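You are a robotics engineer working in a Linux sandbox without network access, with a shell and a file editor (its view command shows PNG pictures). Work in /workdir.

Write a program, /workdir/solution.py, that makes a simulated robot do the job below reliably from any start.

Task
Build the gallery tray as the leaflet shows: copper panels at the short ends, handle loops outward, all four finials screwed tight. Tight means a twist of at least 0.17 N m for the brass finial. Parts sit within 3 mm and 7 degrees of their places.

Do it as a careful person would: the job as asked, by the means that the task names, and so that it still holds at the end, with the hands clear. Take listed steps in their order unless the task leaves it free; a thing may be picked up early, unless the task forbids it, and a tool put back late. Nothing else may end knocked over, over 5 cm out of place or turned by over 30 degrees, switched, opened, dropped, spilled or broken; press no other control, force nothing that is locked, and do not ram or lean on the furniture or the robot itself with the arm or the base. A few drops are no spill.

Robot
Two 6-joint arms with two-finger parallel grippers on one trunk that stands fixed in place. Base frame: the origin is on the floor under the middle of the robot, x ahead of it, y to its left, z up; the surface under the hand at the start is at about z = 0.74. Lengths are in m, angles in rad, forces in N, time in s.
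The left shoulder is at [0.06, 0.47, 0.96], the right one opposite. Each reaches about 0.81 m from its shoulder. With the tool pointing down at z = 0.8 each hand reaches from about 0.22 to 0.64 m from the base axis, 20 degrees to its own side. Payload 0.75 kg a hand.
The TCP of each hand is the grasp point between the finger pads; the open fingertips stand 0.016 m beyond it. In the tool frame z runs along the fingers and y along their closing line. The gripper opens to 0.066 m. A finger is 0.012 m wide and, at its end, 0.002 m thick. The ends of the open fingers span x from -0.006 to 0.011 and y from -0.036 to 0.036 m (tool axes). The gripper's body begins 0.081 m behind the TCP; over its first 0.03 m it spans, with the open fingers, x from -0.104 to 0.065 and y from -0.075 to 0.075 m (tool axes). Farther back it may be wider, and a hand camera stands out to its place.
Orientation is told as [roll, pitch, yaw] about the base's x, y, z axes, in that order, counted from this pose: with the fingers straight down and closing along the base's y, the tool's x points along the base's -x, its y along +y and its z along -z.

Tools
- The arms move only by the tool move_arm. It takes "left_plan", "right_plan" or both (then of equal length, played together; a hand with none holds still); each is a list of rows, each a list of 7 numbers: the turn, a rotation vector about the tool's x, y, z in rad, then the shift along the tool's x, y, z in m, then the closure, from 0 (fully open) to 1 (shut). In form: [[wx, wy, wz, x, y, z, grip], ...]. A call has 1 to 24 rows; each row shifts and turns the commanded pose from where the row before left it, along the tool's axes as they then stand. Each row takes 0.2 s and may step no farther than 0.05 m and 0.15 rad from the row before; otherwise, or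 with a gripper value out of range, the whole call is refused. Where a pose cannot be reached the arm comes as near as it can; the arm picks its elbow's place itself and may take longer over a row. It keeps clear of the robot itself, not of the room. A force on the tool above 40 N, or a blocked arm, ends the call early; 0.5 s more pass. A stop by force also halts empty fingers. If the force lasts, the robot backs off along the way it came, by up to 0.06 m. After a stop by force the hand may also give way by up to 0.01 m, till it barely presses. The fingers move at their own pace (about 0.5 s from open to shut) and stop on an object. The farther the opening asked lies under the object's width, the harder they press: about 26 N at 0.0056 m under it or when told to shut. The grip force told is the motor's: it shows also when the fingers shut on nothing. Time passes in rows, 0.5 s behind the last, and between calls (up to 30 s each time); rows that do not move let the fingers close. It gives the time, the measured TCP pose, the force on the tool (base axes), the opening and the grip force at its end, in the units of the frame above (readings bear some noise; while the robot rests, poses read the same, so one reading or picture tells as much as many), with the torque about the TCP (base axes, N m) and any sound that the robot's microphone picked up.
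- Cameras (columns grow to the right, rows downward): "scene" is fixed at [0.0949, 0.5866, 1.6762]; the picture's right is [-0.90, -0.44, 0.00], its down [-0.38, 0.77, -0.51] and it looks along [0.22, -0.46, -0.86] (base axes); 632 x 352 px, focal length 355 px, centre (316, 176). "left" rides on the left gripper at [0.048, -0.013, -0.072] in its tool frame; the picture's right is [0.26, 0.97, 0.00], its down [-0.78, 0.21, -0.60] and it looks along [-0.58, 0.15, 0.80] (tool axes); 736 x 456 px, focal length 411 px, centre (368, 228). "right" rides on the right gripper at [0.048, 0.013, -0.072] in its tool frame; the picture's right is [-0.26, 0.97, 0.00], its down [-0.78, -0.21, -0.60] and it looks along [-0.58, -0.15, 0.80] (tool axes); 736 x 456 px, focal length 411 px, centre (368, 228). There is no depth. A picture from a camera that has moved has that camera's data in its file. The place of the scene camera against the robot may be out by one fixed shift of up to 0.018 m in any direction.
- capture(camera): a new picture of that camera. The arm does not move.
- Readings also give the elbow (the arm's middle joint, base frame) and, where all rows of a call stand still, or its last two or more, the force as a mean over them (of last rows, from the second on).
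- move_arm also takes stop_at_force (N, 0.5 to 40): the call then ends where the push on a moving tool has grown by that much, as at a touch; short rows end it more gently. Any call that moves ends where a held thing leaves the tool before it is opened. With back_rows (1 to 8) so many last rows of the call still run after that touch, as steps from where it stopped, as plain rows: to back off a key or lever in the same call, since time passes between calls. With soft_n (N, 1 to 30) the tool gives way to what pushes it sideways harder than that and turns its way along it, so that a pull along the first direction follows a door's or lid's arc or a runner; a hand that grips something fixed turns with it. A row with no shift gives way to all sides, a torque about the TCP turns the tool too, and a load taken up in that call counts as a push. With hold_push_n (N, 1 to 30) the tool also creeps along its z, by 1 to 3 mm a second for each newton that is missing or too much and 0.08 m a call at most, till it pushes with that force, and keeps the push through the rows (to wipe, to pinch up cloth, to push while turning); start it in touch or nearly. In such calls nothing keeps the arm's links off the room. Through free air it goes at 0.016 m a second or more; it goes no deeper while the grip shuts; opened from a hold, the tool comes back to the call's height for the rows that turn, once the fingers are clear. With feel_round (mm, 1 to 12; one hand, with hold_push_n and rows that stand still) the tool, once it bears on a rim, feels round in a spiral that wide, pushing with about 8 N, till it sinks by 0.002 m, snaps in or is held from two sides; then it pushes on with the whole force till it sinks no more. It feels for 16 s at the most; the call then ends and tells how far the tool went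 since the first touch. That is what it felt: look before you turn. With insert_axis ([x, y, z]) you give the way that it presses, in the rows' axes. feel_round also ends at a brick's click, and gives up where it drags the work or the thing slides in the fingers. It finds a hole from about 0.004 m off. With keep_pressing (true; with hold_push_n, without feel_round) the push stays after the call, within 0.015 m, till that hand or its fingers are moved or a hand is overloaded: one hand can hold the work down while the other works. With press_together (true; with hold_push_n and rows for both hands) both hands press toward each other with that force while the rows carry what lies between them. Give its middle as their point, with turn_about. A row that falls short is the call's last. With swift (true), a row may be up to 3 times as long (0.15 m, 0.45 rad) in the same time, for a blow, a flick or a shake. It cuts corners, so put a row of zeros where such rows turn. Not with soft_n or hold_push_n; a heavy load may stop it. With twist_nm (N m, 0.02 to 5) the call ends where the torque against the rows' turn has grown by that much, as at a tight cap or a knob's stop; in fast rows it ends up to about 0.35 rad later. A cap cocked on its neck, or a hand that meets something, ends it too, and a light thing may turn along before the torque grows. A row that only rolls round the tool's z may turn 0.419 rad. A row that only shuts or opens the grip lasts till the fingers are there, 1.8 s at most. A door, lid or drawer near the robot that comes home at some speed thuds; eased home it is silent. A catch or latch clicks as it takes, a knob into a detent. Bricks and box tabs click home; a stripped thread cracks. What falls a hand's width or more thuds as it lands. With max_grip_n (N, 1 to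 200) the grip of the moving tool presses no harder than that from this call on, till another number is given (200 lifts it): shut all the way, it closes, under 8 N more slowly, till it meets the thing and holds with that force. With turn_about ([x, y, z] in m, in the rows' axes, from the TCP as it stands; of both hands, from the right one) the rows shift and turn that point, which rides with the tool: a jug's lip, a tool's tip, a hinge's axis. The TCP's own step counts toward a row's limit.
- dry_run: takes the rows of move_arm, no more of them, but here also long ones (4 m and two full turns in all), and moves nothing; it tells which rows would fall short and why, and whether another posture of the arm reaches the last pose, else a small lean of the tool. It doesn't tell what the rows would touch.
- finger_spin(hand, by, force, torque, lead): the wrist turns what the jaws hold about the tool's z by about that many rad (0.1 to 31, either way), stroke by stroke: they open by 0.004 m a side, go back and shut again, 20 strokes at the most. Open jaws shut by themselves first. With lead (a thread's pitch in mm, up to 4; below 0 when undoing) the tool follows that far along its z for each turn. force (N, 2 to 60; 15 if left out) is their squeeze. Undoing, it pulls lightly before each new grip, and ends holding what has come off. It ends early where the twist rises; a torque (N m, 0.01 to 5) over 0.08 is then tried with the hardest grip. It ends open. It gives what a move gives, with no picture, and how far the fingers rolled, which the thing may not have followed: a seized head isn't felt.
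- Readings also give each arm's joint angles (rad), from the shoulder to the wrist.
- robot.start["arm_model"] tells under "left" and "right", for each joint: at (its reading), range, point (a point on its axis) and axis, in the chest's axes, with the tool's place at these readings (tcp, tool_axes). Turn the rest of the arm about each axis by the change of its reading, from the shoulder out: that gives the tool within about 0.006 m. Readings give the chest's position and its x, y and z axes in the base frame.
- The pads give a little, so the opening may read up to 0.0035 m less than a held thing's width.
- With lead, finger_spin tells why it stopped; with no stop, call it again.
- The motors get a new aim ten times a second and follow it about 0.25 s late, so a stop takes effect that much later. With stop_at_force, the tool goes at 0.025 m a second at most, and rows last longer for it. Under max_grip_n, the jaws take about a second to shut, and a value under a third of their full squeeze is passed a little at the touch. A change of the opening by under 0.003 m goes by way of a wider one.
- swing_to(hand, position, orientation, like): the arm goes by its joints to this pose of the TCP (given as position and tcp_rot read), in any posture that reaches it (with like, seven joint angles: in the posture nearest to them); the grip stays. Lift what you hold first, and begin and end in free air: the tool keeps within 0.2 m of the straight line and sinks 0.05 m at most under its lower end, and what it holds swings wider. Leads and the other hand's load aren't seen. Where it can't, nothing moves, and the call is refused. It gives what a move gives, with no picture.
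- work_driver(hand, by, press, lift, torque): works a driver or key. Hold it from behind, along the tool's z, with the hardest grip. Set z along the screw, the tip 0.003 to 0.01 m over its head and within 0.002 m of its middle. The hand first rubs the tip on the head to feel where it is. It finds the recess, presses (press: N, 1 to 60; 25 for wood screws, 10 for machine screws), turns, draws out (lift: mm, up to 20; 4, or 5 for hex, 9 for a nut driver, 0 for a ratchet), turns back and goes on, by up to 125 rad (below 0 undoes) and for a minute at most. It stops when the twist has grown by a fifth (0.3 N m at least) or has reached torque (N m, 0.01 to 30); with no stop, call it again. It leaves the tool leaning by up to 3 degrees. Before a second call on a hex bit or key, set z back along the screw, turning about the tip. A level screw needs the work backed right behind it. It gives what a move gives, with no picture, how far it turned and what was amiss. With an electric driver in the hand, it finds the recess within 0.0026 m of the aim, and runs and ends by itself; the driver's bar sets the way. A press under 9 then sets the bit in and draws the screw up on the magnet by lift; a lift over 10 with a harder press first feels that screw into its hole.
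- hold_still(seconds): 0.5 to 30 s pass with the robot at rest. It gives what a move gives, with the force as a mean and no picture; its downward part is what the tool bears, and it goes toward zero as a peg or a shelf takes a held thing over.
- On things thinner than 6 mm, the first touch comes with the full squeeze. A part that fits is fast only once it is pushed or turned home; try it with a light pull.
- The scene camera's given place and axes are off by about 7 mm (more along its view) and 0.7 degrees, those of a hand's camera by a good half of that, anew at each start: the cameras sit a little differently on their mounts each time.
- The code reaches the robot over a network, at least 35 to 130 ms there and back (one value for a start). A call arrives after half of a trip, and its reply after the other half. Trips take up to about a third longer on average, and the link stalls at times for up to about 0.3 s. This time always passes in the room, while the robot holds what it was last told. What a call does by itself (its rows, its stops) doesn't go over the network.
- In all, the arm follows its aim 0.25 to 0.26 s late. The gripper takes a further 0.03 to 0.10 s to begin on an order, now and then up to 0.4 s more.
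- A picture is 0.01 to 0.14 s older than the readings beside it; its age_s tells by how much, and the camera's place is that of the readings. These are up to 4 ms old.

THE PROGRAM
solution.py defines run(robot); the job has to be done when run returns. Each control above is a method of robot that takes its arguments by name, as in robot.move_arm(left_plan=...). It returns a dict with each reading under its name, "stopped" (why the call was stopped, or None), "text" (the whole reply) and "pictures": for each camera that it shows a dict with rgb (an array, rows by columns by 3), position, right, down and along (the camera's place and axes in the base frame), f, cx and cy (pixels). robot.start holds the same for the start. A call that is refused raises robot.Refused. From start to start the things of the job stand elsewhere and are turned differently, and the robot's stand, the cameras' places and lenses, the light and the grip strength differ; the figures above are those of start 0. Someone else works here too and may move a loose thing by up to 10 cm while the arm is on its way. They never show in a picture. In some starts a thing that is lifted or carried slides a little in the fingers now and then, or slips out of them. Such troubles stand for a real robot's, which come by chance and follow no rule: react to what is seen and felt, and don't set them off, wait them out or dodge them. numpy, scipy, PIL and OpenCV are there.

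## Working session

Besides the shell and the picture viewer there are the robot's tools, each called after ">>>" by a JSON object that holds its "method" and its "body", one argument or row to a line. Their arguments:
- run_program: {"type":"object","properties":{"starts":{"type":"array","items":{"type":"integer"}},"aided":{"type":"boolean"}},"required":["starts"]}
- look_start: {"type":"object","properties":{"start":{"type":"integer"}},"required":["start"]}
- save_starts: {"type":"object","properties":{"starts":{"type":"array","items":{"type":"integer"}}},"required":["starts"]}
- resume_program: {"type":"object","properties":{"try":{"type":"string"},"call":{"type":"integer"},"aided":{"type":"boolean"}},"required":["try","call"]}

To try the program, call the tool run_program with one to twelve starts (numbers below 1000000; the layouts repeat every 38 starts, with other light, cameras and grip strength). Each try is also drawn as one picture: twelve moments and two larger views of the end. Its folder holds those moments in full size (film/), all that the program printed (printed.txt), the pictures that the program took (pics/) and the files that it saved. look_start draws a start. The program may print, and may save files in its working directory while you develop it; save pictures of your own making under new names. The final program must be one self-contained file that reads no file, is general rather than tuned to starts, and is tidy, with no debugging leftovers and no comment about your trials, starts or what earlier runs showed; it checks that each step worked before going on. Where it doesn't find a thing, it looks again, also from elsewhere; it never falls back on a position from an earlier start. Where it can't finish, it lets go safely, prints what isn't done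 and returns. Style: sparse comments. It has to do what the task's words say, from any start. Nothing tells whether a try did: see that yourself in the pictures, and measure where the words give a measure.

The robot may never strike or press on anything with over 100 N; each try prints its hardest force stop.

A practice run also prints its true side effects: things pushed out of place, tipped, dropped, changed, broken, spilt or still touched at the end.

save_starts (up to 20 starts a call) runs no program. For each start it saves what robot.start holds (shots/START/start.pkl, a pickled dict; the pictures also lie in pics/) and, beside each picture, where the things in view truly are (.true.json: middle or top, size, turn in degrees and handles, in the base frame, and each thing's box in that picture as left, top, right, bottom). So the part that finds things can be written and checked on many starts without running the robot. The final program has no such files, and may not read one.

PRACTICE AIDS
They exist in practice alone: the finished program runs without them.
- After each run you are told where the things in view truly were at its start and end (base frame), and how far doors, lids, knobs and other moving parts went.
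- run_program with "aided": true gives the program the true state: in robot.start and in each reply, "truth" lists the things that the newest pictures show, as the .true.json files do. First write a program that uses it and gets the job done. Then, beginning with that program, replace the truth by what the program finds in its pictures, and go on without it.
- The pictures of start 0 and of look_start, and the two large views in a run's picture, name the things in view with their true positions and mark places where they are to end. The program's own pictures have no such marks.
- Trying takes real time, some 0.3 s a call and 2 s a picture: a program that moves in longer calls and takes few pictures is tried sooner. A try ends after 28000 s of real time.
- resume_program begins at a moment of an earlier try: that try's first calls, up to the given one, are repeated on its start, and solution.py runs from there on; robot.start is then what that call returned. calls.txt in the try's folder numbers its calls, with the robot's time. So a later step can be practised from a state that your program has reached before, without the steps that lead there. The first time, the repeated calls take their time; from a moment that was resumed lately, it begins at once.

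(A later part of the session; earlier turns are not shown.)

>>> {"method": "run_program", "body": {
  "starts": [0,13,15,20,28,29],
  "aided": true
}}

```text
start 0: the program ran to its end; ended at 623 s after 412 calls; force stops 0; side effects: none; picture: runs/015_start0/film.png
truly, at the start (base frame, m): oblong tray middle [0.436, 0.055, 0.777], turned 93.0 degrees; grooved post middle [0.286, 0.37, 0.76], turned -118.0 degrees; grooved post middle [0.399, 0.339, 0.76], turned -22.0 degrees; grooved post middle [0.605, 0.304, 0.76], turned -97.0 degrees; grooved post middle [0.28, 0.508, 0.76], turned 172.0 degrees; grooved post middle [0.549, 0.269, 0.76], turned 44.0 degrees; grooved post middle [0.356, 0.259, 0.76], turned 82.0 degrees; brass panel middle [0.501, 0.503, 0.772], turned -3.0 degrees; brass panel middle [0.497, 0.431, 0.772], turned -3.0 degrees; brass panel middle [0.495, 0.395, 0.772], turned -3.0 degrees; brass panel middle [0.491, 0.323, 0.772], turned -3.0 degrees; copper panel middle [0.499, 0.467, 0.772], turned -3.0 degrees; copper panel middle [0.493, 0.359, 0.772], turned -3.0 degrees; wooden rail middle [0.26, -0.014, 0.744], turned -90.0 degrees; wooden rail middle [0.581, 0.008, 0.744], turned -93.0 degrees; loop handle middle [0.373, -0.195, 0.752], turned 161.0 degrees
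truly, at the end (base frame, m): oblong tray middle [0.436, 0.055, 0.777], turned 93.0 degrees; grooved post middle [0.367, 0.177, 0.77], turned -177.0 degrees; grooved post middle [0.492, 0.183, 0.77], turned 7.0 degrees; grooved post middle [0.505, -0.067, 0.77], turned -175.0 degrees; grooved post middle [0.498, 0.058, 0.77], turned -1.0 degrees; grooved post middle [0.38, -0.073, 0.77], turned -2.0 degrees; grooved post middle [0.373, 0.052, 0.77], turned 4.0 degrees; brass panel middle [0.37, 0.114, 0.77], turned -87.0 degrees; brass panel middle [0.498, 0.119, 0.79], turned -85.0 degrees; brass panel middle [0.379, -0.015, 0.789], turned -90.0 degrees; brass panel middle [0.502, -0.004, 0.77], turned 93.0 degrees; copper panel middle [0.43, 0.179, 0.77], turned 3.0 degrees; copper panel middle [0.444, -0.071, 0.796], turned 3.0 degrees; wooden rail middle [0.26, -0.014, 0.744], turned -90.0 degrees; wooden rail middle [0.581, 0.008, 0.744], turned -93.0 degrees; loop handle middle [0.373, -0.195, 0.752], turned 161.0 degrees

start 13: the program crashed; ended at 665 s after 441 calls; force stops 1, the hardest at 45 N; side effects: gallery end is still touched; picture: runs/015_start13/film.png
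truly, at the start (base frame, m): oblong tray middle [0.42, 0.0, 0.777], turned -90.0 degrees; grooved post middle [0.289, 0.295, 0.76], turned 93.0 degrees; grooved post middle [0.444, 0.179, 0.76], turned -113.0 degrees; grooved post middle [0.655, 0.383, 0.76], turned 175.0 degrees; grooved post middle [0.353, 0.195, 0.76], turned -161.0 degrees; grooved post middle [0.335, 0.34, 0.76], turned 5.0 degrees; grooved post middle [0.606, 0.494, 0.76], turned 103.0 degrees; brass panel middle [0.499, 0.438, 0.772], turned -8.0 degrees; brass panel middle [0.489, 0.367, 0.772], turned -8.0 degrees; brass panel middle [0.484, 0.331, 0.772], turned -8.0 degrees; brass panel middle [0.475, 0.26, 0.772], turned -8.0 degrees; copper panel middle [0.494, 0.403, 0.772], turned -8.0 degrees; copper panel middle [0.479, 0.296, 0.772], turned -8.0 degrees; wooden rail middle [0.3, 0.04, 0.744], turned -93.0 degrees; wooden rail middle [0.59, 0.101, 0.744], turned 87.0 degrees; loop handle middle [0.368, -0.261, 0.752], turned -67.0 degrees
truly, at the end (base frame, m): oblong tray middle [0.42, 0.0, 0.777], turned -90.0 degrees; grooved post middle [0.358, 0.0, 0.77], turned -3.0 degrees; grooved post middle [0.483, 0.124, 0.77], turned -89.0 degrees; grooved post middle [0.483, -0.001, 0.77], turned 90.0 degrees; grooved post middle [0.315, 0.227, 0.75], turned -99.0 degrees; grooved post middle [0.335, 0.34, 0.76], turned 5.0 degrees; grooved post middle [0.358, 0.125, 0.77], turned 6.0 degrees; brass panel middle [0.484, 0.062, 0.77], turned -90.0 degrees; brass panel middle [0.36, 0.06, 0.801], turned -92.0 degrees; brass panel middle [0.358, -0.063, 0.77], turned -90.0 degrees; brass panel middle [0.419, -0.002, 0.791], turned -179.0 degrees; copper panel middle [0.418,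 0.122, 0.79], turned 1.0 degrees; copper panel middle [0.415, 0.001, 0.829], turned 179.0 degrees; wooden rail middle [0.3, 0.04, 0.744], turned -93.0 degrees; wooden rail middle [0.59, 0.101, 0.744], turned 87.0 degrees; loop handle middle [0.368, -0.261, 0.752], turned -67.0 degrees
 self.advance(shape)
    ~~~~~~~~~~~~^^^^^^^
  File "solution.py", line 1542, in advance
    self.give(move.arm, move.to, move.slot)
    ~~~~~~~~~^^^^^^^^^^^^^^^^^^^^^^^^^^^^^^
  File "solution.py", line 1398, in give
    if not any(self.enter(arm, place, entry) for _ in range(3)):
           ~~~^^^^^^^^^^^^^^^^^^^^^^^^^^^^^^^^^^^^^^^^^^^^^^^^^
  File "solution.py", line 1398, in <genexpr>
    if not any(self.enter(arm, place, entry) for _ in range(3)):
               ~~~~~~~~~~^^^^^^^^^^^^^^^^^^^
  File "solution.py", line 1373, in enter
    arm.move(deep, 0.003)
    ~~~~~~~~^^^^^^^^^^^^^
  File "solution.py", line 248, in move
    self.follow(self.line(T, step))
    ~~~~~~~~~~~^^^^^^^^^^^^^^^^^^^^
  File "solution.py", line 240, in follow
    self.send([self.command(self.motors(T)) for T in poses])
    ~~~~~~~~~^^^^^^^^^^^^^^^^^^^^^^^^^^^^^^^^^^^^^^^^^^^^^^^
  File "solution.py", line 224, in send
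    raise Failed(self.reply["stopped"] or f"the {self.name} arm fell short")
<run_path>.Failed: the left arm fell short

During handling of the above exception, another exception occurred:

Traceback (most recent call last):
  File "solution.py", line 1605, in run
    if START in (0,13,15): b.build((POST,BRASS,COPPER))
                           ~~~~~~~^^^^^^^^^^^^^^^^^^^^^
  File "solution.py", line 1557, in build
    self.recover(trouble)
    ~~~~~~~~~~~~^^^^^^^^^
  File "solution.py", line 1518, in recover
    self.give(arm, part.pose, part.slot)
    ~~~~~~~~~^^^^^^^^^^^^^^^^^^^^^^^^^^^
  File "solution.py", line 1390, in give
    if not self.carry(arm, target, on_tray) and on_tray:
           ~~~~~~~~~~^^^^^^^^^^^^^^^^^^^^^^
  File "solution.py", line 1335, in carry
    self.rise(arm)
    ~~~~~~~~~^^^^^
  File "solution.py", line 1133, in rise
    arm.follow(arm.line(blend(T, top, 0.4), 0.01) + arm.line(top, 0.02, blend(T, top, 0.4)))
    ~~~~~~~~~~^^^^^^^^^^^^^^^^^^^^^^^^^^^^^^^^^^^^^^^^^^^^^^^^^^^^^^^^^^^^^^^^^^^^^^^^^^^^^^
  File "solution.py", line 240, in follow
    self.send([self.command(self.motors(T)) for T in poses])
    ~~~~~~~~~^^^^^^^^^^^^^^^^^^^^^^^^^^^^^^^^^^^^^^^^^^^^^^^
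  File "solution.py", line 224, in send
    raise Failed(self.reply["stopped"] or f"the {self.name} arm fell short")
<run_path>.Failed: the left arm fell short

start 15: the program ran to its end; ended at 662 s after 410 calls; force stops 0; side effects: none; picture: runs/015_start15/film.png
truly, at the start (base frame, m): oblong tray middle [0.422, 0.063, 0.777], turned -95.0 degrees; grooved post middle [0.375, 0.556, 0.76], turned 180.0 degrees; grooved post middle [0.287, 0.519, 0.76], turned 161.0 degrees; grooved post middle [0.604, 0.286, 0.76], turned -47.0 degrees; grooved post middle [0.642, 0.517, 0.76], turned -168.0 degrees; grooved post middle [0.464, 0.552, 0.76], turned -115.0 degrees; grooved post middle [0.607, 0.237, 0.76], turned -173.0 degrees; brass panel middle [0.482, 0.448, 0.772], turned -2.0 degrees; brass panel middle [0.48, 0.376, 0.772], turned -2.0 degrees; brass panel middle [0.479, 0.34, 0.772], turned -2.0 degrees; brass panel middle [0.477, 0.268, 0.772], turned -2.0 degrees; copper panel middle [0.481, 0.412, 0.772], turned -2.0 degrees; copper panel middle [0.478, 0.304, 0.772], turned -2.0 degrees; wooden rail middle [0.29, 0.132, 0.744], turned -90.0 degrees; wooden rail middle [0.575, 0.047, 0.744], turned -79.0 degrees; loop handle middle [0.34, -0.181, 0.752], turned -119.0 degrees
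truly, at the end (base frame, m): oblong tray middle [0.422, 0.063, 0.777], turned -95.0 degrees; grooved post middle [0.372, 0.193, 0.77], turned 174.0 degrees; grooved post middle [0.36, 0.068, 0.77], turned 84.0 degrees; grooved post middle [0.484, 0.057, 0.77], turned -6.0 degrees; grooved post middle [0.348, -0.056, 0.77], turned 85.0 degrees; grooved post middle [0.497, 0.181, 0.77], turned -96.0 degrees; grooved post middle [0.473, -0.068, 0.77], turned 178.0 degrees; brass panel middle [0.366, 0.13, 0.77], turned -96.0 degrees; brass panel middle [0.491, 0.119, 0.77], turned -95.0 degrees; brass panel middle [0.354, 0.006, 0.77], turned -95.0 degrees; brass panel middle [0.478, -0.005, 0.77], turned -95.0 degrees; copper panel middle [0.439, 0.182, 0.79], turned -5.0 degrees; copper panel middle [0.478, 0.304, 0.772], turned -2.0 degrees; wooden rail middle [0.29, 0.132, 0.744], turned -90.0 degrees; wooden rail middle [0.575, 0.047, 0.744], turned -79.0 degrees; loop handle middle [0.34, -0.181, 0.752], turned -119.0 degrees

start 20: the program crashed; ended at 65 s after 35 calls; force stops 0; side effects: none; picture: runs/015_start20/film.png
truly, at the start (base frame, m): oblong tray middle [0.41, 0.009, 0.777], turned -93.0 degrees; grooved post middle [0.407, 0.273, 0.76], turned 177.0 degrees; grooved post middle [0.321, 0.358, 0.76], turned 7.0 degrees; grooved post middle [0.269, 0.222, 0.76], turned -99.0 degrees; grooved post middle [0.701, 0.379, 0.76], turned -91.0 degrees; grooved post middle [0.592, 0.388, 0.76], turned -12.0 degrees; grooved post middle [0.38, 0.511, 0.76], turned -144.0 degrees; brass panel middle [0.499, 0.376, 0.772], turned 2.0 degrees; brass panel middle [0.501, 0.304, 0.772], turned 2.0 degrees; brass panel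 middle [0.502, 0.268, 0.772], turned 2.0 degrees; brass panel middle [0.504, 0.196, 0.772], turned 2.0 degrees; copper panel middle [0.5, 0.34, 0.772], turned 2.0 degrees; copper panel middle [0.503, 0.232, 0.772], turned 2.0 degrees; wooden rail middle [0.264, -0.008, 0.744], turned -96.0 degrees; wooden rail middle [0.562, 0.023, 0.744], turned -90.0 degrees; loop handle middle [0.366, -0.205, 0.752], turned -89.0 degrees
truly, at the end (base frame, m): oblong tray middle [0.41, 0.009, 0.777], turned -93.0 degrees; grooved post middle [0.407, 0.273, 0.76], turned 177.0 degrees; grooved post middle [0.321, 0.358, 0.76], turned 7.0 degrees; grooved post middle [0.269, 0.222, 0.76], turned -99.0 degrees; grooved post middle [0.701, 0.379, 0.76], turned -91.0 degrees; grooved post middle [0.592, 0.388, 0.76], turned -12.0 degrees; grooved post middle [0.38, 0.511, 0.76], turned -144.0 degrees; brass panel middle [0.499, 0.376, 0.772], turned 2.0 degrees; brass panel middle [0.501, 0.304, 0.772], turned 2.0 degrees; brass panel middle [0.502, 0.268, 0.772], turned 2.0 degrees; brass panel middle [0.504, 0.196, 0.772], turned 2.0 degrees; copper panel middle [0.5, 0.34, 0.772], turned 2.0 degrees; copper panel middle [0.503, 0.232, 0.772], turned 2.0 degrees; wooden rail middle [0.264, -0.008, 0.744], turned -96.0 degrees; wooden rail middle [0.562, 0.023, 0.744], turned -90.0 degrees; loop handle middle [0.366, -0.205, 0.752], turned -89.0 degrees
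Traceback (most recent call last):
  File "solution.py", line 1604, in run
    b=Builder(robot);b.survey()
                     ~~~~~~~~^^
  File "solution.py", line 1204, in survey
    pics = self.calibrate()
  File "solution.py", line 1176, in calibrate
    raise Failed("the tray was not found")
<run_path>.Failed: the tray was not found

start 28: the program ran to its end; ended at 810 s after 269 calls; force stops 0; side effects: none; picture: runs/015_start28/film.png
truly, at the start (base frame, m): oblong tray middle [0.406, 0.01, 0.777], turned 90.0 degrees; grooved post middle [0.417, 0.294, 0.76], turned 84.0 degrees; grooved post middle [0.413, 0.488, 0.76], turned 101.0 degrees; grooved post middle [0.335, 0.476, 0.76], turned 176.0 degrees; grooved post middle [0.627, 0.207, 0.76], turned 3.0 degrees; grooved post middle [0.285, 0.344, 0.76], turned -175.0 degrees; grooved post middle [0.401, 0.341, 0.76], turned 67.0 degrees; brass panel middle [0.531, 0.411, 0.772], turned -13.0 degrees; brass panel middle [0.515, 0.341, 0.772], turned -13.0 degrees; brass panel middle [0.507, 0.305, 0.772], turned -13.0 degrees; brass panel middle [0.492, 0.235, 0.772], turned -13.0 degrees; copper panel middle [0.523, 0.376, 0.772], turned -13.0 degrees; copper panel middle [0.499, 0.27, 0.772], turned -13.0 degrees; wooden rail middle [0.266, 0.058, 0.744], turned -92.0 degrees; wooden rail middle [0.591, 0.013, 0.744], turned -90.0 degrees; loop handle middle [0.393, -0.229, 0.752], turned -103.0 degrees
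truly, at the end (base frame, m): oblong tray middle [0.394, 0.013, 0.777], turned 92.0 degrees; grooved post middle [0.417, 0.294, 0.76], turned 84.0 degrees; grooved post middle [0.413, 0.488, 0.76], turned 101.0 degrees; grooved post middle [0.335, 0.476, 0.76], turned 176.0 degrees; grooved post middle [0.627, 0.207, 0.76], turned 3.0 degrees; grooved post middle [0.285, 0.344, 0.76], turned -175.0 degrees; grooved post middle [0.401, 0.341, 0.76], turned 67.0 degrees; brass panel middle [0.531, 0.411, 0.772], turned -13.0 degrees; brass panel middle [0.515, 0.341, 0.772], turned -13.0 degrees; brass panel middle [0.492, 0.235, 0.772], turned -13.0 degrees; copper panel middle [0.523, 0.376, 0.772], turned -13.0 degrees; copper panel middle [0.499, 0.27, 0.772], turned -13.0 degrees; wooden rail middle [0.332, 0.011, 0.792], turned -89.0 degrees; wooden rail middle [0.457, 0.014, 0.792], turned -88.0 degrees; loop handle middle [0.397, -0.132, 0.799], turned -89.0 degrees; loop handle middle [0.39, 0.156, 0.799], turned 91.0 degrees

start 29: the program ran to its end; ended at 849 s after 309 calls; force stops 0; side effects: none; picture: runs/015_start29/film.png
truly, at the start (base frame, m): oblong tray middle [0.418, 0.103, 0.777], turned -91.0 degrees; grooved post middle [0.306, 0.388, 0.76], turned 137.0 degrees; grooved post middle [0.297, 0.306, 0.76], turned 171.0 degrees; grooved post middle [0.339, 0.336, 0.76], turned 152.0 degrees; grooved post middle [0.403, 0.587, 0.76], turned 5.0 degrees; grooved post middle [0.59, 0.314, 0.76], turned 128.0 degrees; grooved post middle [0.328, 0.547, 0.76], turned -174.0 degrees; brass panel middle [0.523, 0.527, 0.772], turned -7.0 degrees; brass panel middle [0.514, 0.455, 0.772], turned -7.0 degrees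; brass panel middle [0.51, 0.42, 0.772], turned -7.0 degrees; brass panel middle [0.501, 0.348, 0.772], turned -7.0 degrees; copper panel middle [0.519, 0.491, 0.772], turned -7.0 degrees; copper panel middle [0.506, 0.384, 0.772], turned -7.0 degrees; wooden rail middle [0.271, 0.132, 0.744], turned -93.0 degrees; wooden rail middle [0.568, 0.023, 0.744], turned -91.0 degrees; loop handle middle [0.324, -0.141, 0.752], turned 170.0 degrees
truly, at the end (base frame, m): oblong tray middle [0.354, 0.097, 0.777], turned -95.0 degrees; grooved post middle [0.297, 0.306, 0.76], turned 171.0 degrees; grooved post middle [0.339, 0.336, 0.76], turned 152.0 degrees; grooved post middle [0.59, 0.314, 0.76], turned 128.0 degrees; brass panel middle [0.523, 0.527, 0.772], turned -7.0 degrees; brass panel middle [0.514, 0.455, 0.772], turned -7.0 degrees; brass panel middle [0.51, 0.42, 0.772], turned -7.0 degrees; brass panel middle [0.501, 0.348, 0.772], turned -7.0 degrees; copper panel middle [0.519, 0.491, 0.772], turned -7.0 degrees; copper panel middle [0.506, 0.384, 0.772], turned -7.0 degrees; wooden rail middle [0.292, 0.103, 0.792], turned -95.0 degrees; wooden rail middle [0.416, 0.091, 0.792], turned -95.0 degrees; loop handle middle [0.341, -0.046, 0.799], turned -95.0 degrees; loop handle middle [0.49, -0.335, 0.752], turned -68.0 degrees; brass finial middle [0.405, -0.033, 0.819], turned 144.0 degrees; brass finial middle [0.409, -0.221, 0.754], turned 24.0 degrees
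```

```bash
cd /workdir; ls; wc -l src/*.py dev/*.py; ls runs | tail -20
```

```text
__pycache__
dev
pics
runs
shots
solution.py
src
start0
tmp
   139 src/10_geom.py
   142 src/20_arm.py
   179 src/25_shapes.py
   287 src/30_vision.py
   122 src/40_calib.py
   135 src/45_scene.py
   105 src/50_plan.py
   106 src/60_job.py
   342 src/70_build.py
    21 dev/cal1.py
    19 dev/cal2.py
    24 dev/cal3.py
    51 dev/cal4.py
     3 dev/dump.py
     2 dev/e10.py
    10 dev/e11.py
    28 dev/e3.py
    28 dev/e4.py
    12 dev/e4a.py
    44 dev/e5.py
    29 dev/e6.py
    11 dev/e7.py
    16 dev/e8.py
    11 dev/e9.py
     7 dev/grid.py
    45 dev/hooks.py
    11 dev/lag.py
    16 dev/lag2.py
     8 dev/lay.py
    68 dev/lib0.py
    13 dev/mont.py
    68 dev/off.py
    22 dev/parfit.py
    18 dev/reach.py
    13 dev/rect.py
    11 dev/show.py
    16 dev/stats.py
    12 dev/sv.py
    63 dev/vis0.py
  2257 total
009_start3
009_start6
010_start6
011_start39
011_start40
011_start46
011_start63
011_start64
011_start75
012_start6
013_start0
014_start0
014_start13
014_start15
015_start0
015_start13
015_start15
015_start20
015_start28
015_start29
```

```bash
cd /workdir; cat src/10_geom.py src/20_arm.py src/25_shapes.py
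```

```text
"""Builds the gallery tray with two arms, guided by the hand cameras.

Poses are 4x4 matrices in the base frame. A part's frame has its origin in the middle of its underside,
x along its length and z up. The tray's frame lies in the middle of its upper face.
"""
import itertools
import time
from functools import cache, cached_property

import cv2
import numpy as np
from scipy.optimize import linear_sum_assignment
from scipy.spatial.transform import Rotation

cv2.setNumThreads(1)
PI = np.pi
DEG = PI / 180
inv = np.linalg.inv
norm = np.linalg.norm


class Failed(Exception):
    """A step did not work."""


# ---------------------------------------------------------------- geometry

def rot_x(a):
    c, s = np.cos(a), np.sin(a)
    return np.array([[1, 0, 0], [0, c, -s], [0, s, c]])


def rot_y(a):
    c, s = np.cos(a), np.sin(a)
    return np.array([[c, 0, s], [0, 1, 0], [-s, 0, c]])


def rot_z(a):
    c, s = np.cos(a), np.sin(a)
    return np.array([[c, -s, 0], [s, c, 0], [0, 0, 1]])


def rot(vector):
    return cv2.Rodrigues(np.array(vector, float))[0]


def rotvec(T):
    return Rotation.from_matrix(T[:3, :3]).as_rotvec()


def angle(A, B):
    return np.arccos(np.clip(((A[:3, :3] * B[:3, :3]).sum() - 1) / 2, -1, 1))


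def pose(R=np.eye(3), p=(0, 0, 0)):
    T = np.eye(4)
    T[:3, :3], T[:3, 3] = R, p
    return T


def shift(x=0, y=0, z=0):
    return pose(p=(x, y, z))


def flat(x, y, z, yaw):
    return pose(rot_z(yaw), (x, y, z))


def twist(v):
    return pose(rot(v[:3]), v[3:])


def untwist(T):
    return np.r_[rotvec(T), T[:3, 3]]


def apply(T, points):
    return np.asarray(points, float) @ T[:3, :3].T + T[:3, 3]


def yaw_of(T):
    return np.arctan2(T[1, 0], T[0, 0])


def wrap(a, period=2 * PI):
    return (a + period / 2) % period - period / 2


def blend(A, B, u):
    return pose(A[:3, :3] @ rot(u * rotvec(inv(A) @ B)), A[:3, 3] + u * (B - A)[:3, 3])


def apart(A, B):
    return norm((A - B)[:3, 3])


# ---------------------------------------------------------------- kinematics

DOWN = np.diag([-1.0, 1.0, -1.0])
UPPER_ARM = np.array([0.06, 0, 0.3])
FOREARM, HAND = 0.3, 0.1997
REACH = 0.594
Q_MIN = np.array([-2.0, -1.5, 0.3, -2.0, 0.3, -2.95])
Q_MAX = np.array([2.0, 1.2, 2.95, 2.0, 2.12, 2.95])


def tool(p, yaw=0, tilt=0, roll=0):
    """Fingers down at p, leaning by tilt towards the direction yaw, which the camera faces."""
    return pose(rot_z(yaw) @ rot_y(-tilt) @ rot_x(roll) @ DOWN, p)


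def forward(shoulder, q):
    upper = rot_z(q[0]) @ rot_y(q[1])
    fore = upper @ rot_y(q[2])
    R = fore @ rot_z(q[3]) @ rot_y(q[4]) @ rot_z(q[5])
    return pose(R, shoulder + upper @ UPPER_ARM + fore[:, 2] * FOREARM + R[:, 2] * HAND)


def inverse(shoulder, T):
    w = T[:3, 3] - HAND * T[:3, 2] - shoulder
    a, b = norm(UPPER_ARM), FOREARM
    d = np.clip(norm(w), 0.05, a + b - 1e-6)
    waist, slope = np.arctan2(w[1], w[0]), np.arctan2(norm(w[:2]), w[2])
    upper = slope - np.arccos((a * a + d * d - b * b) / (2 * a * d)) - np.arctan2(UPPER_ARM[0], UPPER_ARM[2])
    fore = slope + np.arccos((b * b + d * d - a * a) / (2 * b * d))
    M = (rot_z(waist) @ rot_y(fore)).T @ T[:3, :3]
    return np.array([waist, upper, fore - upper, np.arctan2(M[1, 2], M[0, 2]),
                     np.arccos(np.clip(M[2, 2], -1, 1)), np.arctan2(M[2, 1], -M[2, 0])])


def gravity(q):
    """Rough torque of the arm's own weight on each joint."""
    fore = rot_y(q[1] + q[2])
    rolled = fore @ rot_z(q[3])
    elbow = (rot_y(q[1]) @ UPPER_ARM)[0]
    hand = rolled @ rot_y(q[4]) @ rot_z(q[5]) @ [-0.01, 0, 0.09]
    wrist = 7.35 * np.array([-hand[1], hand[0], 0])
    at_elbow = wrist[1] + 3.53 * fore[0, 2]
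    return np.array([0, at_elbow + 19.8 * elbow, at_elbow, wrist @ fore[:, 2], wrist @ rolled[:, 1], 0])


# ---------------------------------------------------------------- arms

SAG = np.array([0, -0.0025, -0.0025, -0.010, -0.006, 0])
FRICTION = np.array([0.0005, 0.0135, 0.0065, 0.0005, 0.0015, 0.0005])
OPEN = 0.066


class Arm:
    """One arm. Its methods take true poses and allow for calibration, sag and friction."""

    def __init__(self, robot, name):
        self.robot, self.name = robot, name
        self.side = 1 if name == "left" else -1
        start = robot.start
        self.shoulder = np.round(np.add(start["arm_model"][name]["point"][1], start["chest position"]), 3)
        self.read(start)
        data = start["pictures"][name]
        self.mount = inv(self.reading) @ camera_pose(data)
        self.lens = data["f"], np.array([data["cx"], data["cy"]]) - 0.5, np.array(np.shape(data["rgb"])[1::-1])
        self.calibrate(np.zeros(18))
        self.aim = self.reading
        self.goal = self.q
        self.trend = np.zeros(6)
        self.trim = np.zeros(6)
        self.grip = 0.0
        self.part, self.hold = None, None
        self.in_step = False

    def calibrate(self, errors):
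        """Takes six joint offsets, the twist of the arm's foot and the twist of its camera."""
        self.offsets = errors[:6]
        self.foot = shift(*self.shoulder) @ twist(errors[6:12]) @ shift(*-self.shoulder)
        self.to_foot = inv(self.foot)
        self.eye = self.mount @ twist(errors[12:])

    def read(self, reply):
        n = self.name
        R = Rotation.from_euler("xyz", reply[n + "_tcp_rot"]).as_matrix() @ DOWN
        self.reading = pose(R, reply[n + "_position"])
        self.q = inverse(self.shoulder, self.reading)
        self.gap = reply[n + "_finger_gap"]
        self.force = np.array(reply[n + "_ft_force"])
        self.reply = reply

    def true_pose(self, q):
        return self.foot @ forward(self.shoulder, q + self.offsets)

    @property
    def tcp(self):
        return self.true_pose(self.q)

    def motors(self, T):
        return inverse(self.shoulder, self.to_foot @ T) - self.offsets

    def stretch(self, T):
        return norm((self.to_foot @ T)[:3] @ [0, 0, -HAND, 1] - self.shoulder)

    def reaches(self, T, spare=0.0):
        if not 0.13 < self.stretch(T) < REACH - spare:
            return False
        q = self.motors(T)
        return bool((q > Q_MIN).all() and (q < Q_MAX).all())

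    def command(self, q):
        self.trend = np.clip(self.trend + (q - self.goal) / 0.003, -1, 1)
        self.goal = q
        ask = q + SAG * gravity(q) + FRICTION * self.trend + self.trim
        return forward(self.shoulder, np.clip(ask, Q_MIN - 0.07, Q_MAX + [0, 0.02, 0.07, 0.07, 0.07, 0.07]))

    def send(self, aims):
        rows = []
        for T in aims:
            n = int(max(apart(self.aim, T) / 0.0495, angle(self.aim, T) / 0.149)) + 1
            for step in [blend(self.aim, T, (i + 1) / n) for i in range(n)]:
                rows.append([*untwist(inv(self.aim) @ step).tolist(), float(self.grip)])
                self.aim = step
        for i in range(0, len(rows), 24):
            self.read(self.robot.move_arm(**{self.name + "_plan": rows[i:i + 24]}))
            if self.reply["stopped"]:
                break
        if self.reply["stopped"] or apart(self.tcp, self.true_pose(self.goal)) > 0.03:
            self.lose_step()
            raise Failed(self.reply["stopped"] or f"the {self.name} arm fell short")

    def lose_step(self):
        self.aim, self.goal, self.in_step = self.reading, self.q, False
        self.trend, self.trim = np.zeros(6), -SAG * gravity(self.q)

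    def get_in_step(self, T=None):
        """An absolute move in free air, after which the commanded pose is known again."""
        self.trim = np.zeros(6)
        aim = self.command(self.goal if T is None else self.motors(T))
        turn = Rotation.from_matrix(aim[:3, :3] @ DOWN).as_euler("xyz")
        self.read(self.robot.swing_to(hand=self.name, position=aim[:3, 3].tolist(), orientation=turn.tolist(),
                                      like=self.reply[self.name + "_joint angles"]))
        self.aim, self.in_step = aim, True

    def follow(self, poses):
        self.send([self.command(self.motors(T)) for T in poses])

    def line(self, T, step=0.02, start=None):
        A = self.true_pose(self.goal) if start is None else start
        n = int(max(apart(A, T) / step, angle(A, T) / 0.12)) + 1
        return [blend(A, T, (i + 1) / n) for i in range(n)]

    def move(self, T, step=0.02):
        self.follow(self.line(T, step))

    def arc(self, A, B):
        """Poses from A to B by way of the joints, never lower than the straight line."""
        a, b = self.motors(A), self.motors(B)
        path, last = [], A
        for u in np.linspace(0, 1, 241)[1:-1]:
            T = self.true_pose(a + u * (b - a))
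            T[2, 3] = max(T[2, 3], A[2, 3] + u * (B[2, 3] - A[2, 3]))
            if apart(last, T) > 0.035 or angle(last, T) > 0.115:
                path.append(T)
                last = T
        return path + [B]

    def ease(self, T, step=0.01):
        """A short move in free air; what it misses by trims the moves that follow."""
        self.move(T, step)
        self.trim = np.clip(self.trim + 0.35 * (self.goal - self.q), -0.012, 0.012)
        log('    ease', (self.tcp - T)[:3, 3] * 1e3, (self.q - self.goal) * 1e3, self.trim * 1e3)

    def spread(self, gap):
        """Sets the opening for the next move."""
        self.grip = float(np.clip(1 - gap / OPEN, 0, 1))

    def fingers(self, gap):
        self.spread(gap)
        self.send([self.aim])

    def look(self):
        time.sleep(0.35)  # lets the arm come to rest
        data = self.robot.capture(camera=self.name)["pictures"][self.name]
        self.reading = camera_pose(data) @ inv(self.mount)
        self.q = inverse(self.shoulder, self.reading)
        return Picture(data, self)


# ---------------------------------------------------------------- shapes
# They are drawn in mm. An edge sample is a row of: point, direction, the normals of the two faces that meet
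# there, a radius if it is the outline of a round rod, and 1 if it is a painted line.

MM = 0.001
TABLE = 0.74
FLOOR = 0.010
X, Y, Z = np.eye(3)


def samples(points, along, faces, radius=0, line=0):
    out = np.zeros((len(points), 14))
    out[:, :3], out[:, 3:6], out[:, 6:9], out[:, 9:12], out[:, 12:] = points * MM, along, *faces, (radius * MM, line)
    return out


def segment(a, b, faces=(Z, Z), step=2.5, **kind):
    a, b = np.array(a, float), np.array(b, float)
    n = max(1, round(norm(b - a) / step))
    return samples(a + np.outer((np.arange(n) + 0.5) / n, b - a), (b - a) / norm(b - a), faces, **kind)


def ring(centre, r, faces=(0, 0), start=0, sweep=2 * PI, step=2.5, **kind):
    """A level circle; its faces are given by their normals' angles from the vertical."""
    n = max(4, round(sweep * r / step))
    a = start + sweep * (np.arange(n) + 0.5) / n
    out = np.c_[np.cos(a), np.sin(a), 0 * a]
    normals = [out * np.sin(f * DEG) + Z * np.cos(f * DEG) for f in faces]
    return samples(np.add(centre, r * out), np.cross(Z, out), normals, **kind)


def rod(a, b, radius):
    return np.vstack([segment(a, b, (Z, -Z), radius=s * radius) for s in (1, -1)])


def moved(T, edges):
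    turned = (edges[:, 3:12].reshape(-1, 3) @ T[:3, :3].T).reshape(-1, 9)
    return np.c_[apply(T, edges[:, :3]), turned, edges[:, 12:]]


def around(count, *edges):
    return np.vstack([moved(flat(0, 0, 0, 2 * PI * k / count), np.vstack(edges)) for k in range(count)])


def upside_down(height):
    return pose(rot_x(PI), (0, 0, height * MM))


def both_ways_up(height, *edges):
    return np.vstack([*edges, moved(upside_down(height), np.vstack(edges))])


def slab(a, b, low, high, step=2.5):
    top = around(2, segment((1 - a, b, high), (a - 1, b, high), (Z, Y), step),
                 segment((a, 1 - b, high), (a, b - 1, high), (Z, X), step / 2))
    upright = [segment((a, s * b, low + 1), (a, s * b, high - 1), (X, s * Y), step) for s in (1, -1)]
    return np.vstack([both_ways_up(low + high, top), around(2, *upright)])


def box(a, b, low, high, x=0, y=0):
    """A box is a pose and its half sizes."""
    return shift(x * MM, y * MM, (low + high) / 2 * MM), np.array([a, b, (high - low) / 2]) * MM


def grid(xs, ys, zs):
    return np.array(list(itertools.product(xs, ys, zs))) * MM


class Shape:
    """Edges to fit, points that show its colour, boxes that it fills, and the poses in which it looks the same."""

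    def __init__(self, name, colour, edges, marks, boxes, turns=2, height=None):
        self.name, self.colour, self.edges, self.marks, self.boxes = name, colour, edges, marks, boxes
        self.alike = [flat(0, 0, 0, 2 * PI * k / turns) for k in range(turns)]
        if height:
            self.alike += [S @ upside_down(height) for S in self.alike]
        corners = grid(*[(-1000, 1000)] * 3)
        self.corners = np.vstack([apply(T, corners * half) for T, half in boxes])
        self.middle = (self.corners.max(0) + self.corners.min(0)) / 2
        self.half = self.corners.max(0) - self.middle

    def solid(self, T):
        return [(T @ B, half) for B, half in self.boxes]

    def heights(self, T):
        z = apply(T, self.corners)[:, 2]
        return z.min(), z.max()

    def marks_at(self, T):
        """Steel shows its own colour only on top; its sides mirror the table."""
        if self.colour != "steel":
            return self.marks
        up = np.trunc((self.marks - self.middle) / self.half * 1.01) @ T[2, :3]
        return self.marks[up > up.max() - 0.01]


def post_shape():
    end = [segment((4.4, -3.5, 40), (4.4, 3.5, 40), step=1.5), segment((5.4, -2, 40), (5.4, 2, 40), step=2)]
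    sides = [segment((10, 10, 2), (10, 10, 38), (X, Y), 4)]
    for s in (1, -1):
        end += [segment((9.4, s * 3, 40), (9.4, s * 9, 40), (Z, X), 1.5),
                segment((6, s * 2.7, 40), (9, s * 2.7, 40), step=1.5)]
        sides.append(segment((10, s * 2.1, 2), (10, s * 2.1, 38), (X, X), 5))
    edges = around(4, both_ways_up(40, *end), *sides)
    side = grid((-10, 10), (-6, 6), (4, 15, 25, 36))
    marks = np.vstack([grid((-7, -4.8, 4.8, 7), (-6.5, 6.5), (0, 40)), side, side[:, [1, 0, 2]]])
    return Shape("post", "steel", edges, marks, [box(10, 10, 0, 40)], 4, 40)


def panel_shape(metal):
    a = np.arange(8) * PI / 4
    along = np.c_[-3.9 * np.sin(a), 2.1 * np.cos(a), 0 * a]
    petal = samples(np.c_[7.9 + 3.9 * np.cos(a), 2.1 * np.sin(a), 0 * a], along / norm(along, axis=1)[:, None], (Z, Z))
    flower = around(8, moved(flat(0, 0, 0, PI / 8), petal))
    face = [moved(pose(rot_x(PI / 2), np.array([x, -1.5, 19.5]) * MM), flower) for x in (-37.5, -12.5, 12.5, 37.5)]
    marks = np.vstack([grid(range(-52, 53, 13), [0], [36]), grid((-52, 52), [0], (4, 14, 25))])
    shape = Shape(metal + " panel", metal, slab(56, 1.5, 0, 39), marks, [box(56, 1.5, 0, 39)], 2, 39)
    shape.flowers = around(2, *face)
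    return shape


def rail_shape():
    holes = [ring((x, 0, z), r, step=2) for x in (-125, 0, 125) for r, z in ((4.5, 9), (3.5, 8))]
    return Shape("rail", "wood", np.vstack([slab(137, 11, 0, 8.4, 6), both_ways_up(9, *holes)]),
                 grid(np.linspace(-133, 133, 12), (-7, 7), [9]), [box(137, 11, 0, 9)], 2, 9)


def handle_shape():
    loop = [rod((s * 35, 15, 12.3), (s * 34.5, 30, 15.5), 2.9) for s in (1, -1)]
    loop.append(rod((-18, 46.8, 19.3), (18, 46.8, 19.3), 2.9))
    holes = [ring((x, 0, 13), 3.6, step=1.2) for x in (-62.5, 62.5)]
    marks = np.vstack([grid(np.linspace(-70, 70, 6), (-8, 8), [13]), grid((-35, 35), (19, 24, 29), [14.5]),
                       grid(np.linspace(-18, 18, 6), [46.8], [19.3])])
    boxes = [box(74.5, 12, 9, 13), box(50, 10, 0, 9), box(33, 2.5, 17, 22, y=47)]
    boxes += [box(2.5, 16, 11, 20, x, 28) for x in (-35, 35)]
    return Shape("handle", "brass", np.vstack([slab(74.4, 11.8, 9.2, 13, 4), *loop, *holes]), marks, boxes, 1)


def finial_shape():
    edges = np.vstack([ring((0, 0, 0), 11.4, (90, 180), step=1.5), ring((0, 0, 11.3), 11.8, (0, 90), step=1.5),
                       ring((0, 0, 16.8), 7.6, step=1.5, radius=1.5), ring((0, 0, 28), 0.9, step=0.7),
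                       rod((0, 0, 1), (0, 0, 11), 11.9)])
    marks = np.vstack([ring((0, 0, z), 9.5, step=8)[:, :3] for z in (2, 11)] + [[0, 0, 24 * MM]])
    return Shape("finial", "brass", edges, marks, [box(10, 10, 0, 12), box(7, 7, 12, 20), box(2, 2, 20, 28)], 12)


def tray_shape():
    line = {"line": 1, "step": 3}
    frame = around(2, segment((-108, 47, 0), (108, 47, 0), **line), segment((108, -47, 0), (108, 47, 0), **line))
    scales = [ring((53 + 8 * k, (j - (5 - k) / 2) * 13, 0), 6.4, start=-1.15, sweep=2.3, line=1, step=4)
              for k in range(6) for j in range(6 - k)]
    rim = around(2, segment((-127, 82.1, -0.2), (127, 82.1, -0.2)), segment((144.7, -64, -0.2), (144.7, 64, -0.2)),
                 *[ring((s * 126.7, 64.1, -0.2), 18, start=(1 - s) * PI / 4, sweep=PI / 2) for s in (1, -1)])
    studs, boxes = [], [box(147, 84.5, -10, 0)]
    for x, y in STUDS:
        top = 65 if x else 47.5
        stud = np.vstack([around(4, segment((3.2, 3.2, 1), (3.2, 3.2, 37), (X, Y))),
                          rod((0, 0, 40), (0, 0, top - 2), 2.7)])
        studs.append(moved(shift(x * MM, y * MM), stud))
        boxes.append(box(2.8, 2.8, 0, top, x, y))
    inlay = np.vstack([frame, around(2, *scales)] + [ring((0, 0, 0), r, **line) for r in (47, 20, 16.9)])
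    shape = Shape("tray", None, np.vstack([inlay, rim, *studs]), None, boxes)
    shape.inlay, shape.border = inlay, np.vstack([frame, rim[::2]])
    return shape


STUDS = [(x, y) for x in (-125, 0, 125) for y in (-62.5, 62.5)]
TRAY, POST, RAIL, HANDLE, FINIAL = tray_shape(), post_shape(), rail_shape(), handle_shape(), finial_shape()
BRASS, COPPER = panel_shape("brass"), panel_shape("copper")

# Two convex pieces of a finger; y counts outward from its pad.
FINGER = [np.array(piece) * MM for piece in (
    [(8.5, 0, 16.5), (8.5, 2, 16.5), (-2, 0, 16.5), (-2, 2, 16.5), (15, 3, -27), (15, 20, -27), (-32, 5, -42),
     (-32, 24, -42), (5, 4, -55), (5, 26, -55), (-25, 4, -58)],
    [(x, y, z) for x, z, inner, outer in ((15, -27, 3, 20), (20.5, -35, 4.5, 24), (23.5, -43, 5, 27), (23, -51, 5.5, 27),
                                          (19, -57, 5.5, 27), (8, -75, 6, 27), (-10, -75, 6, 27))
     for y in (inner, outer)])]
```

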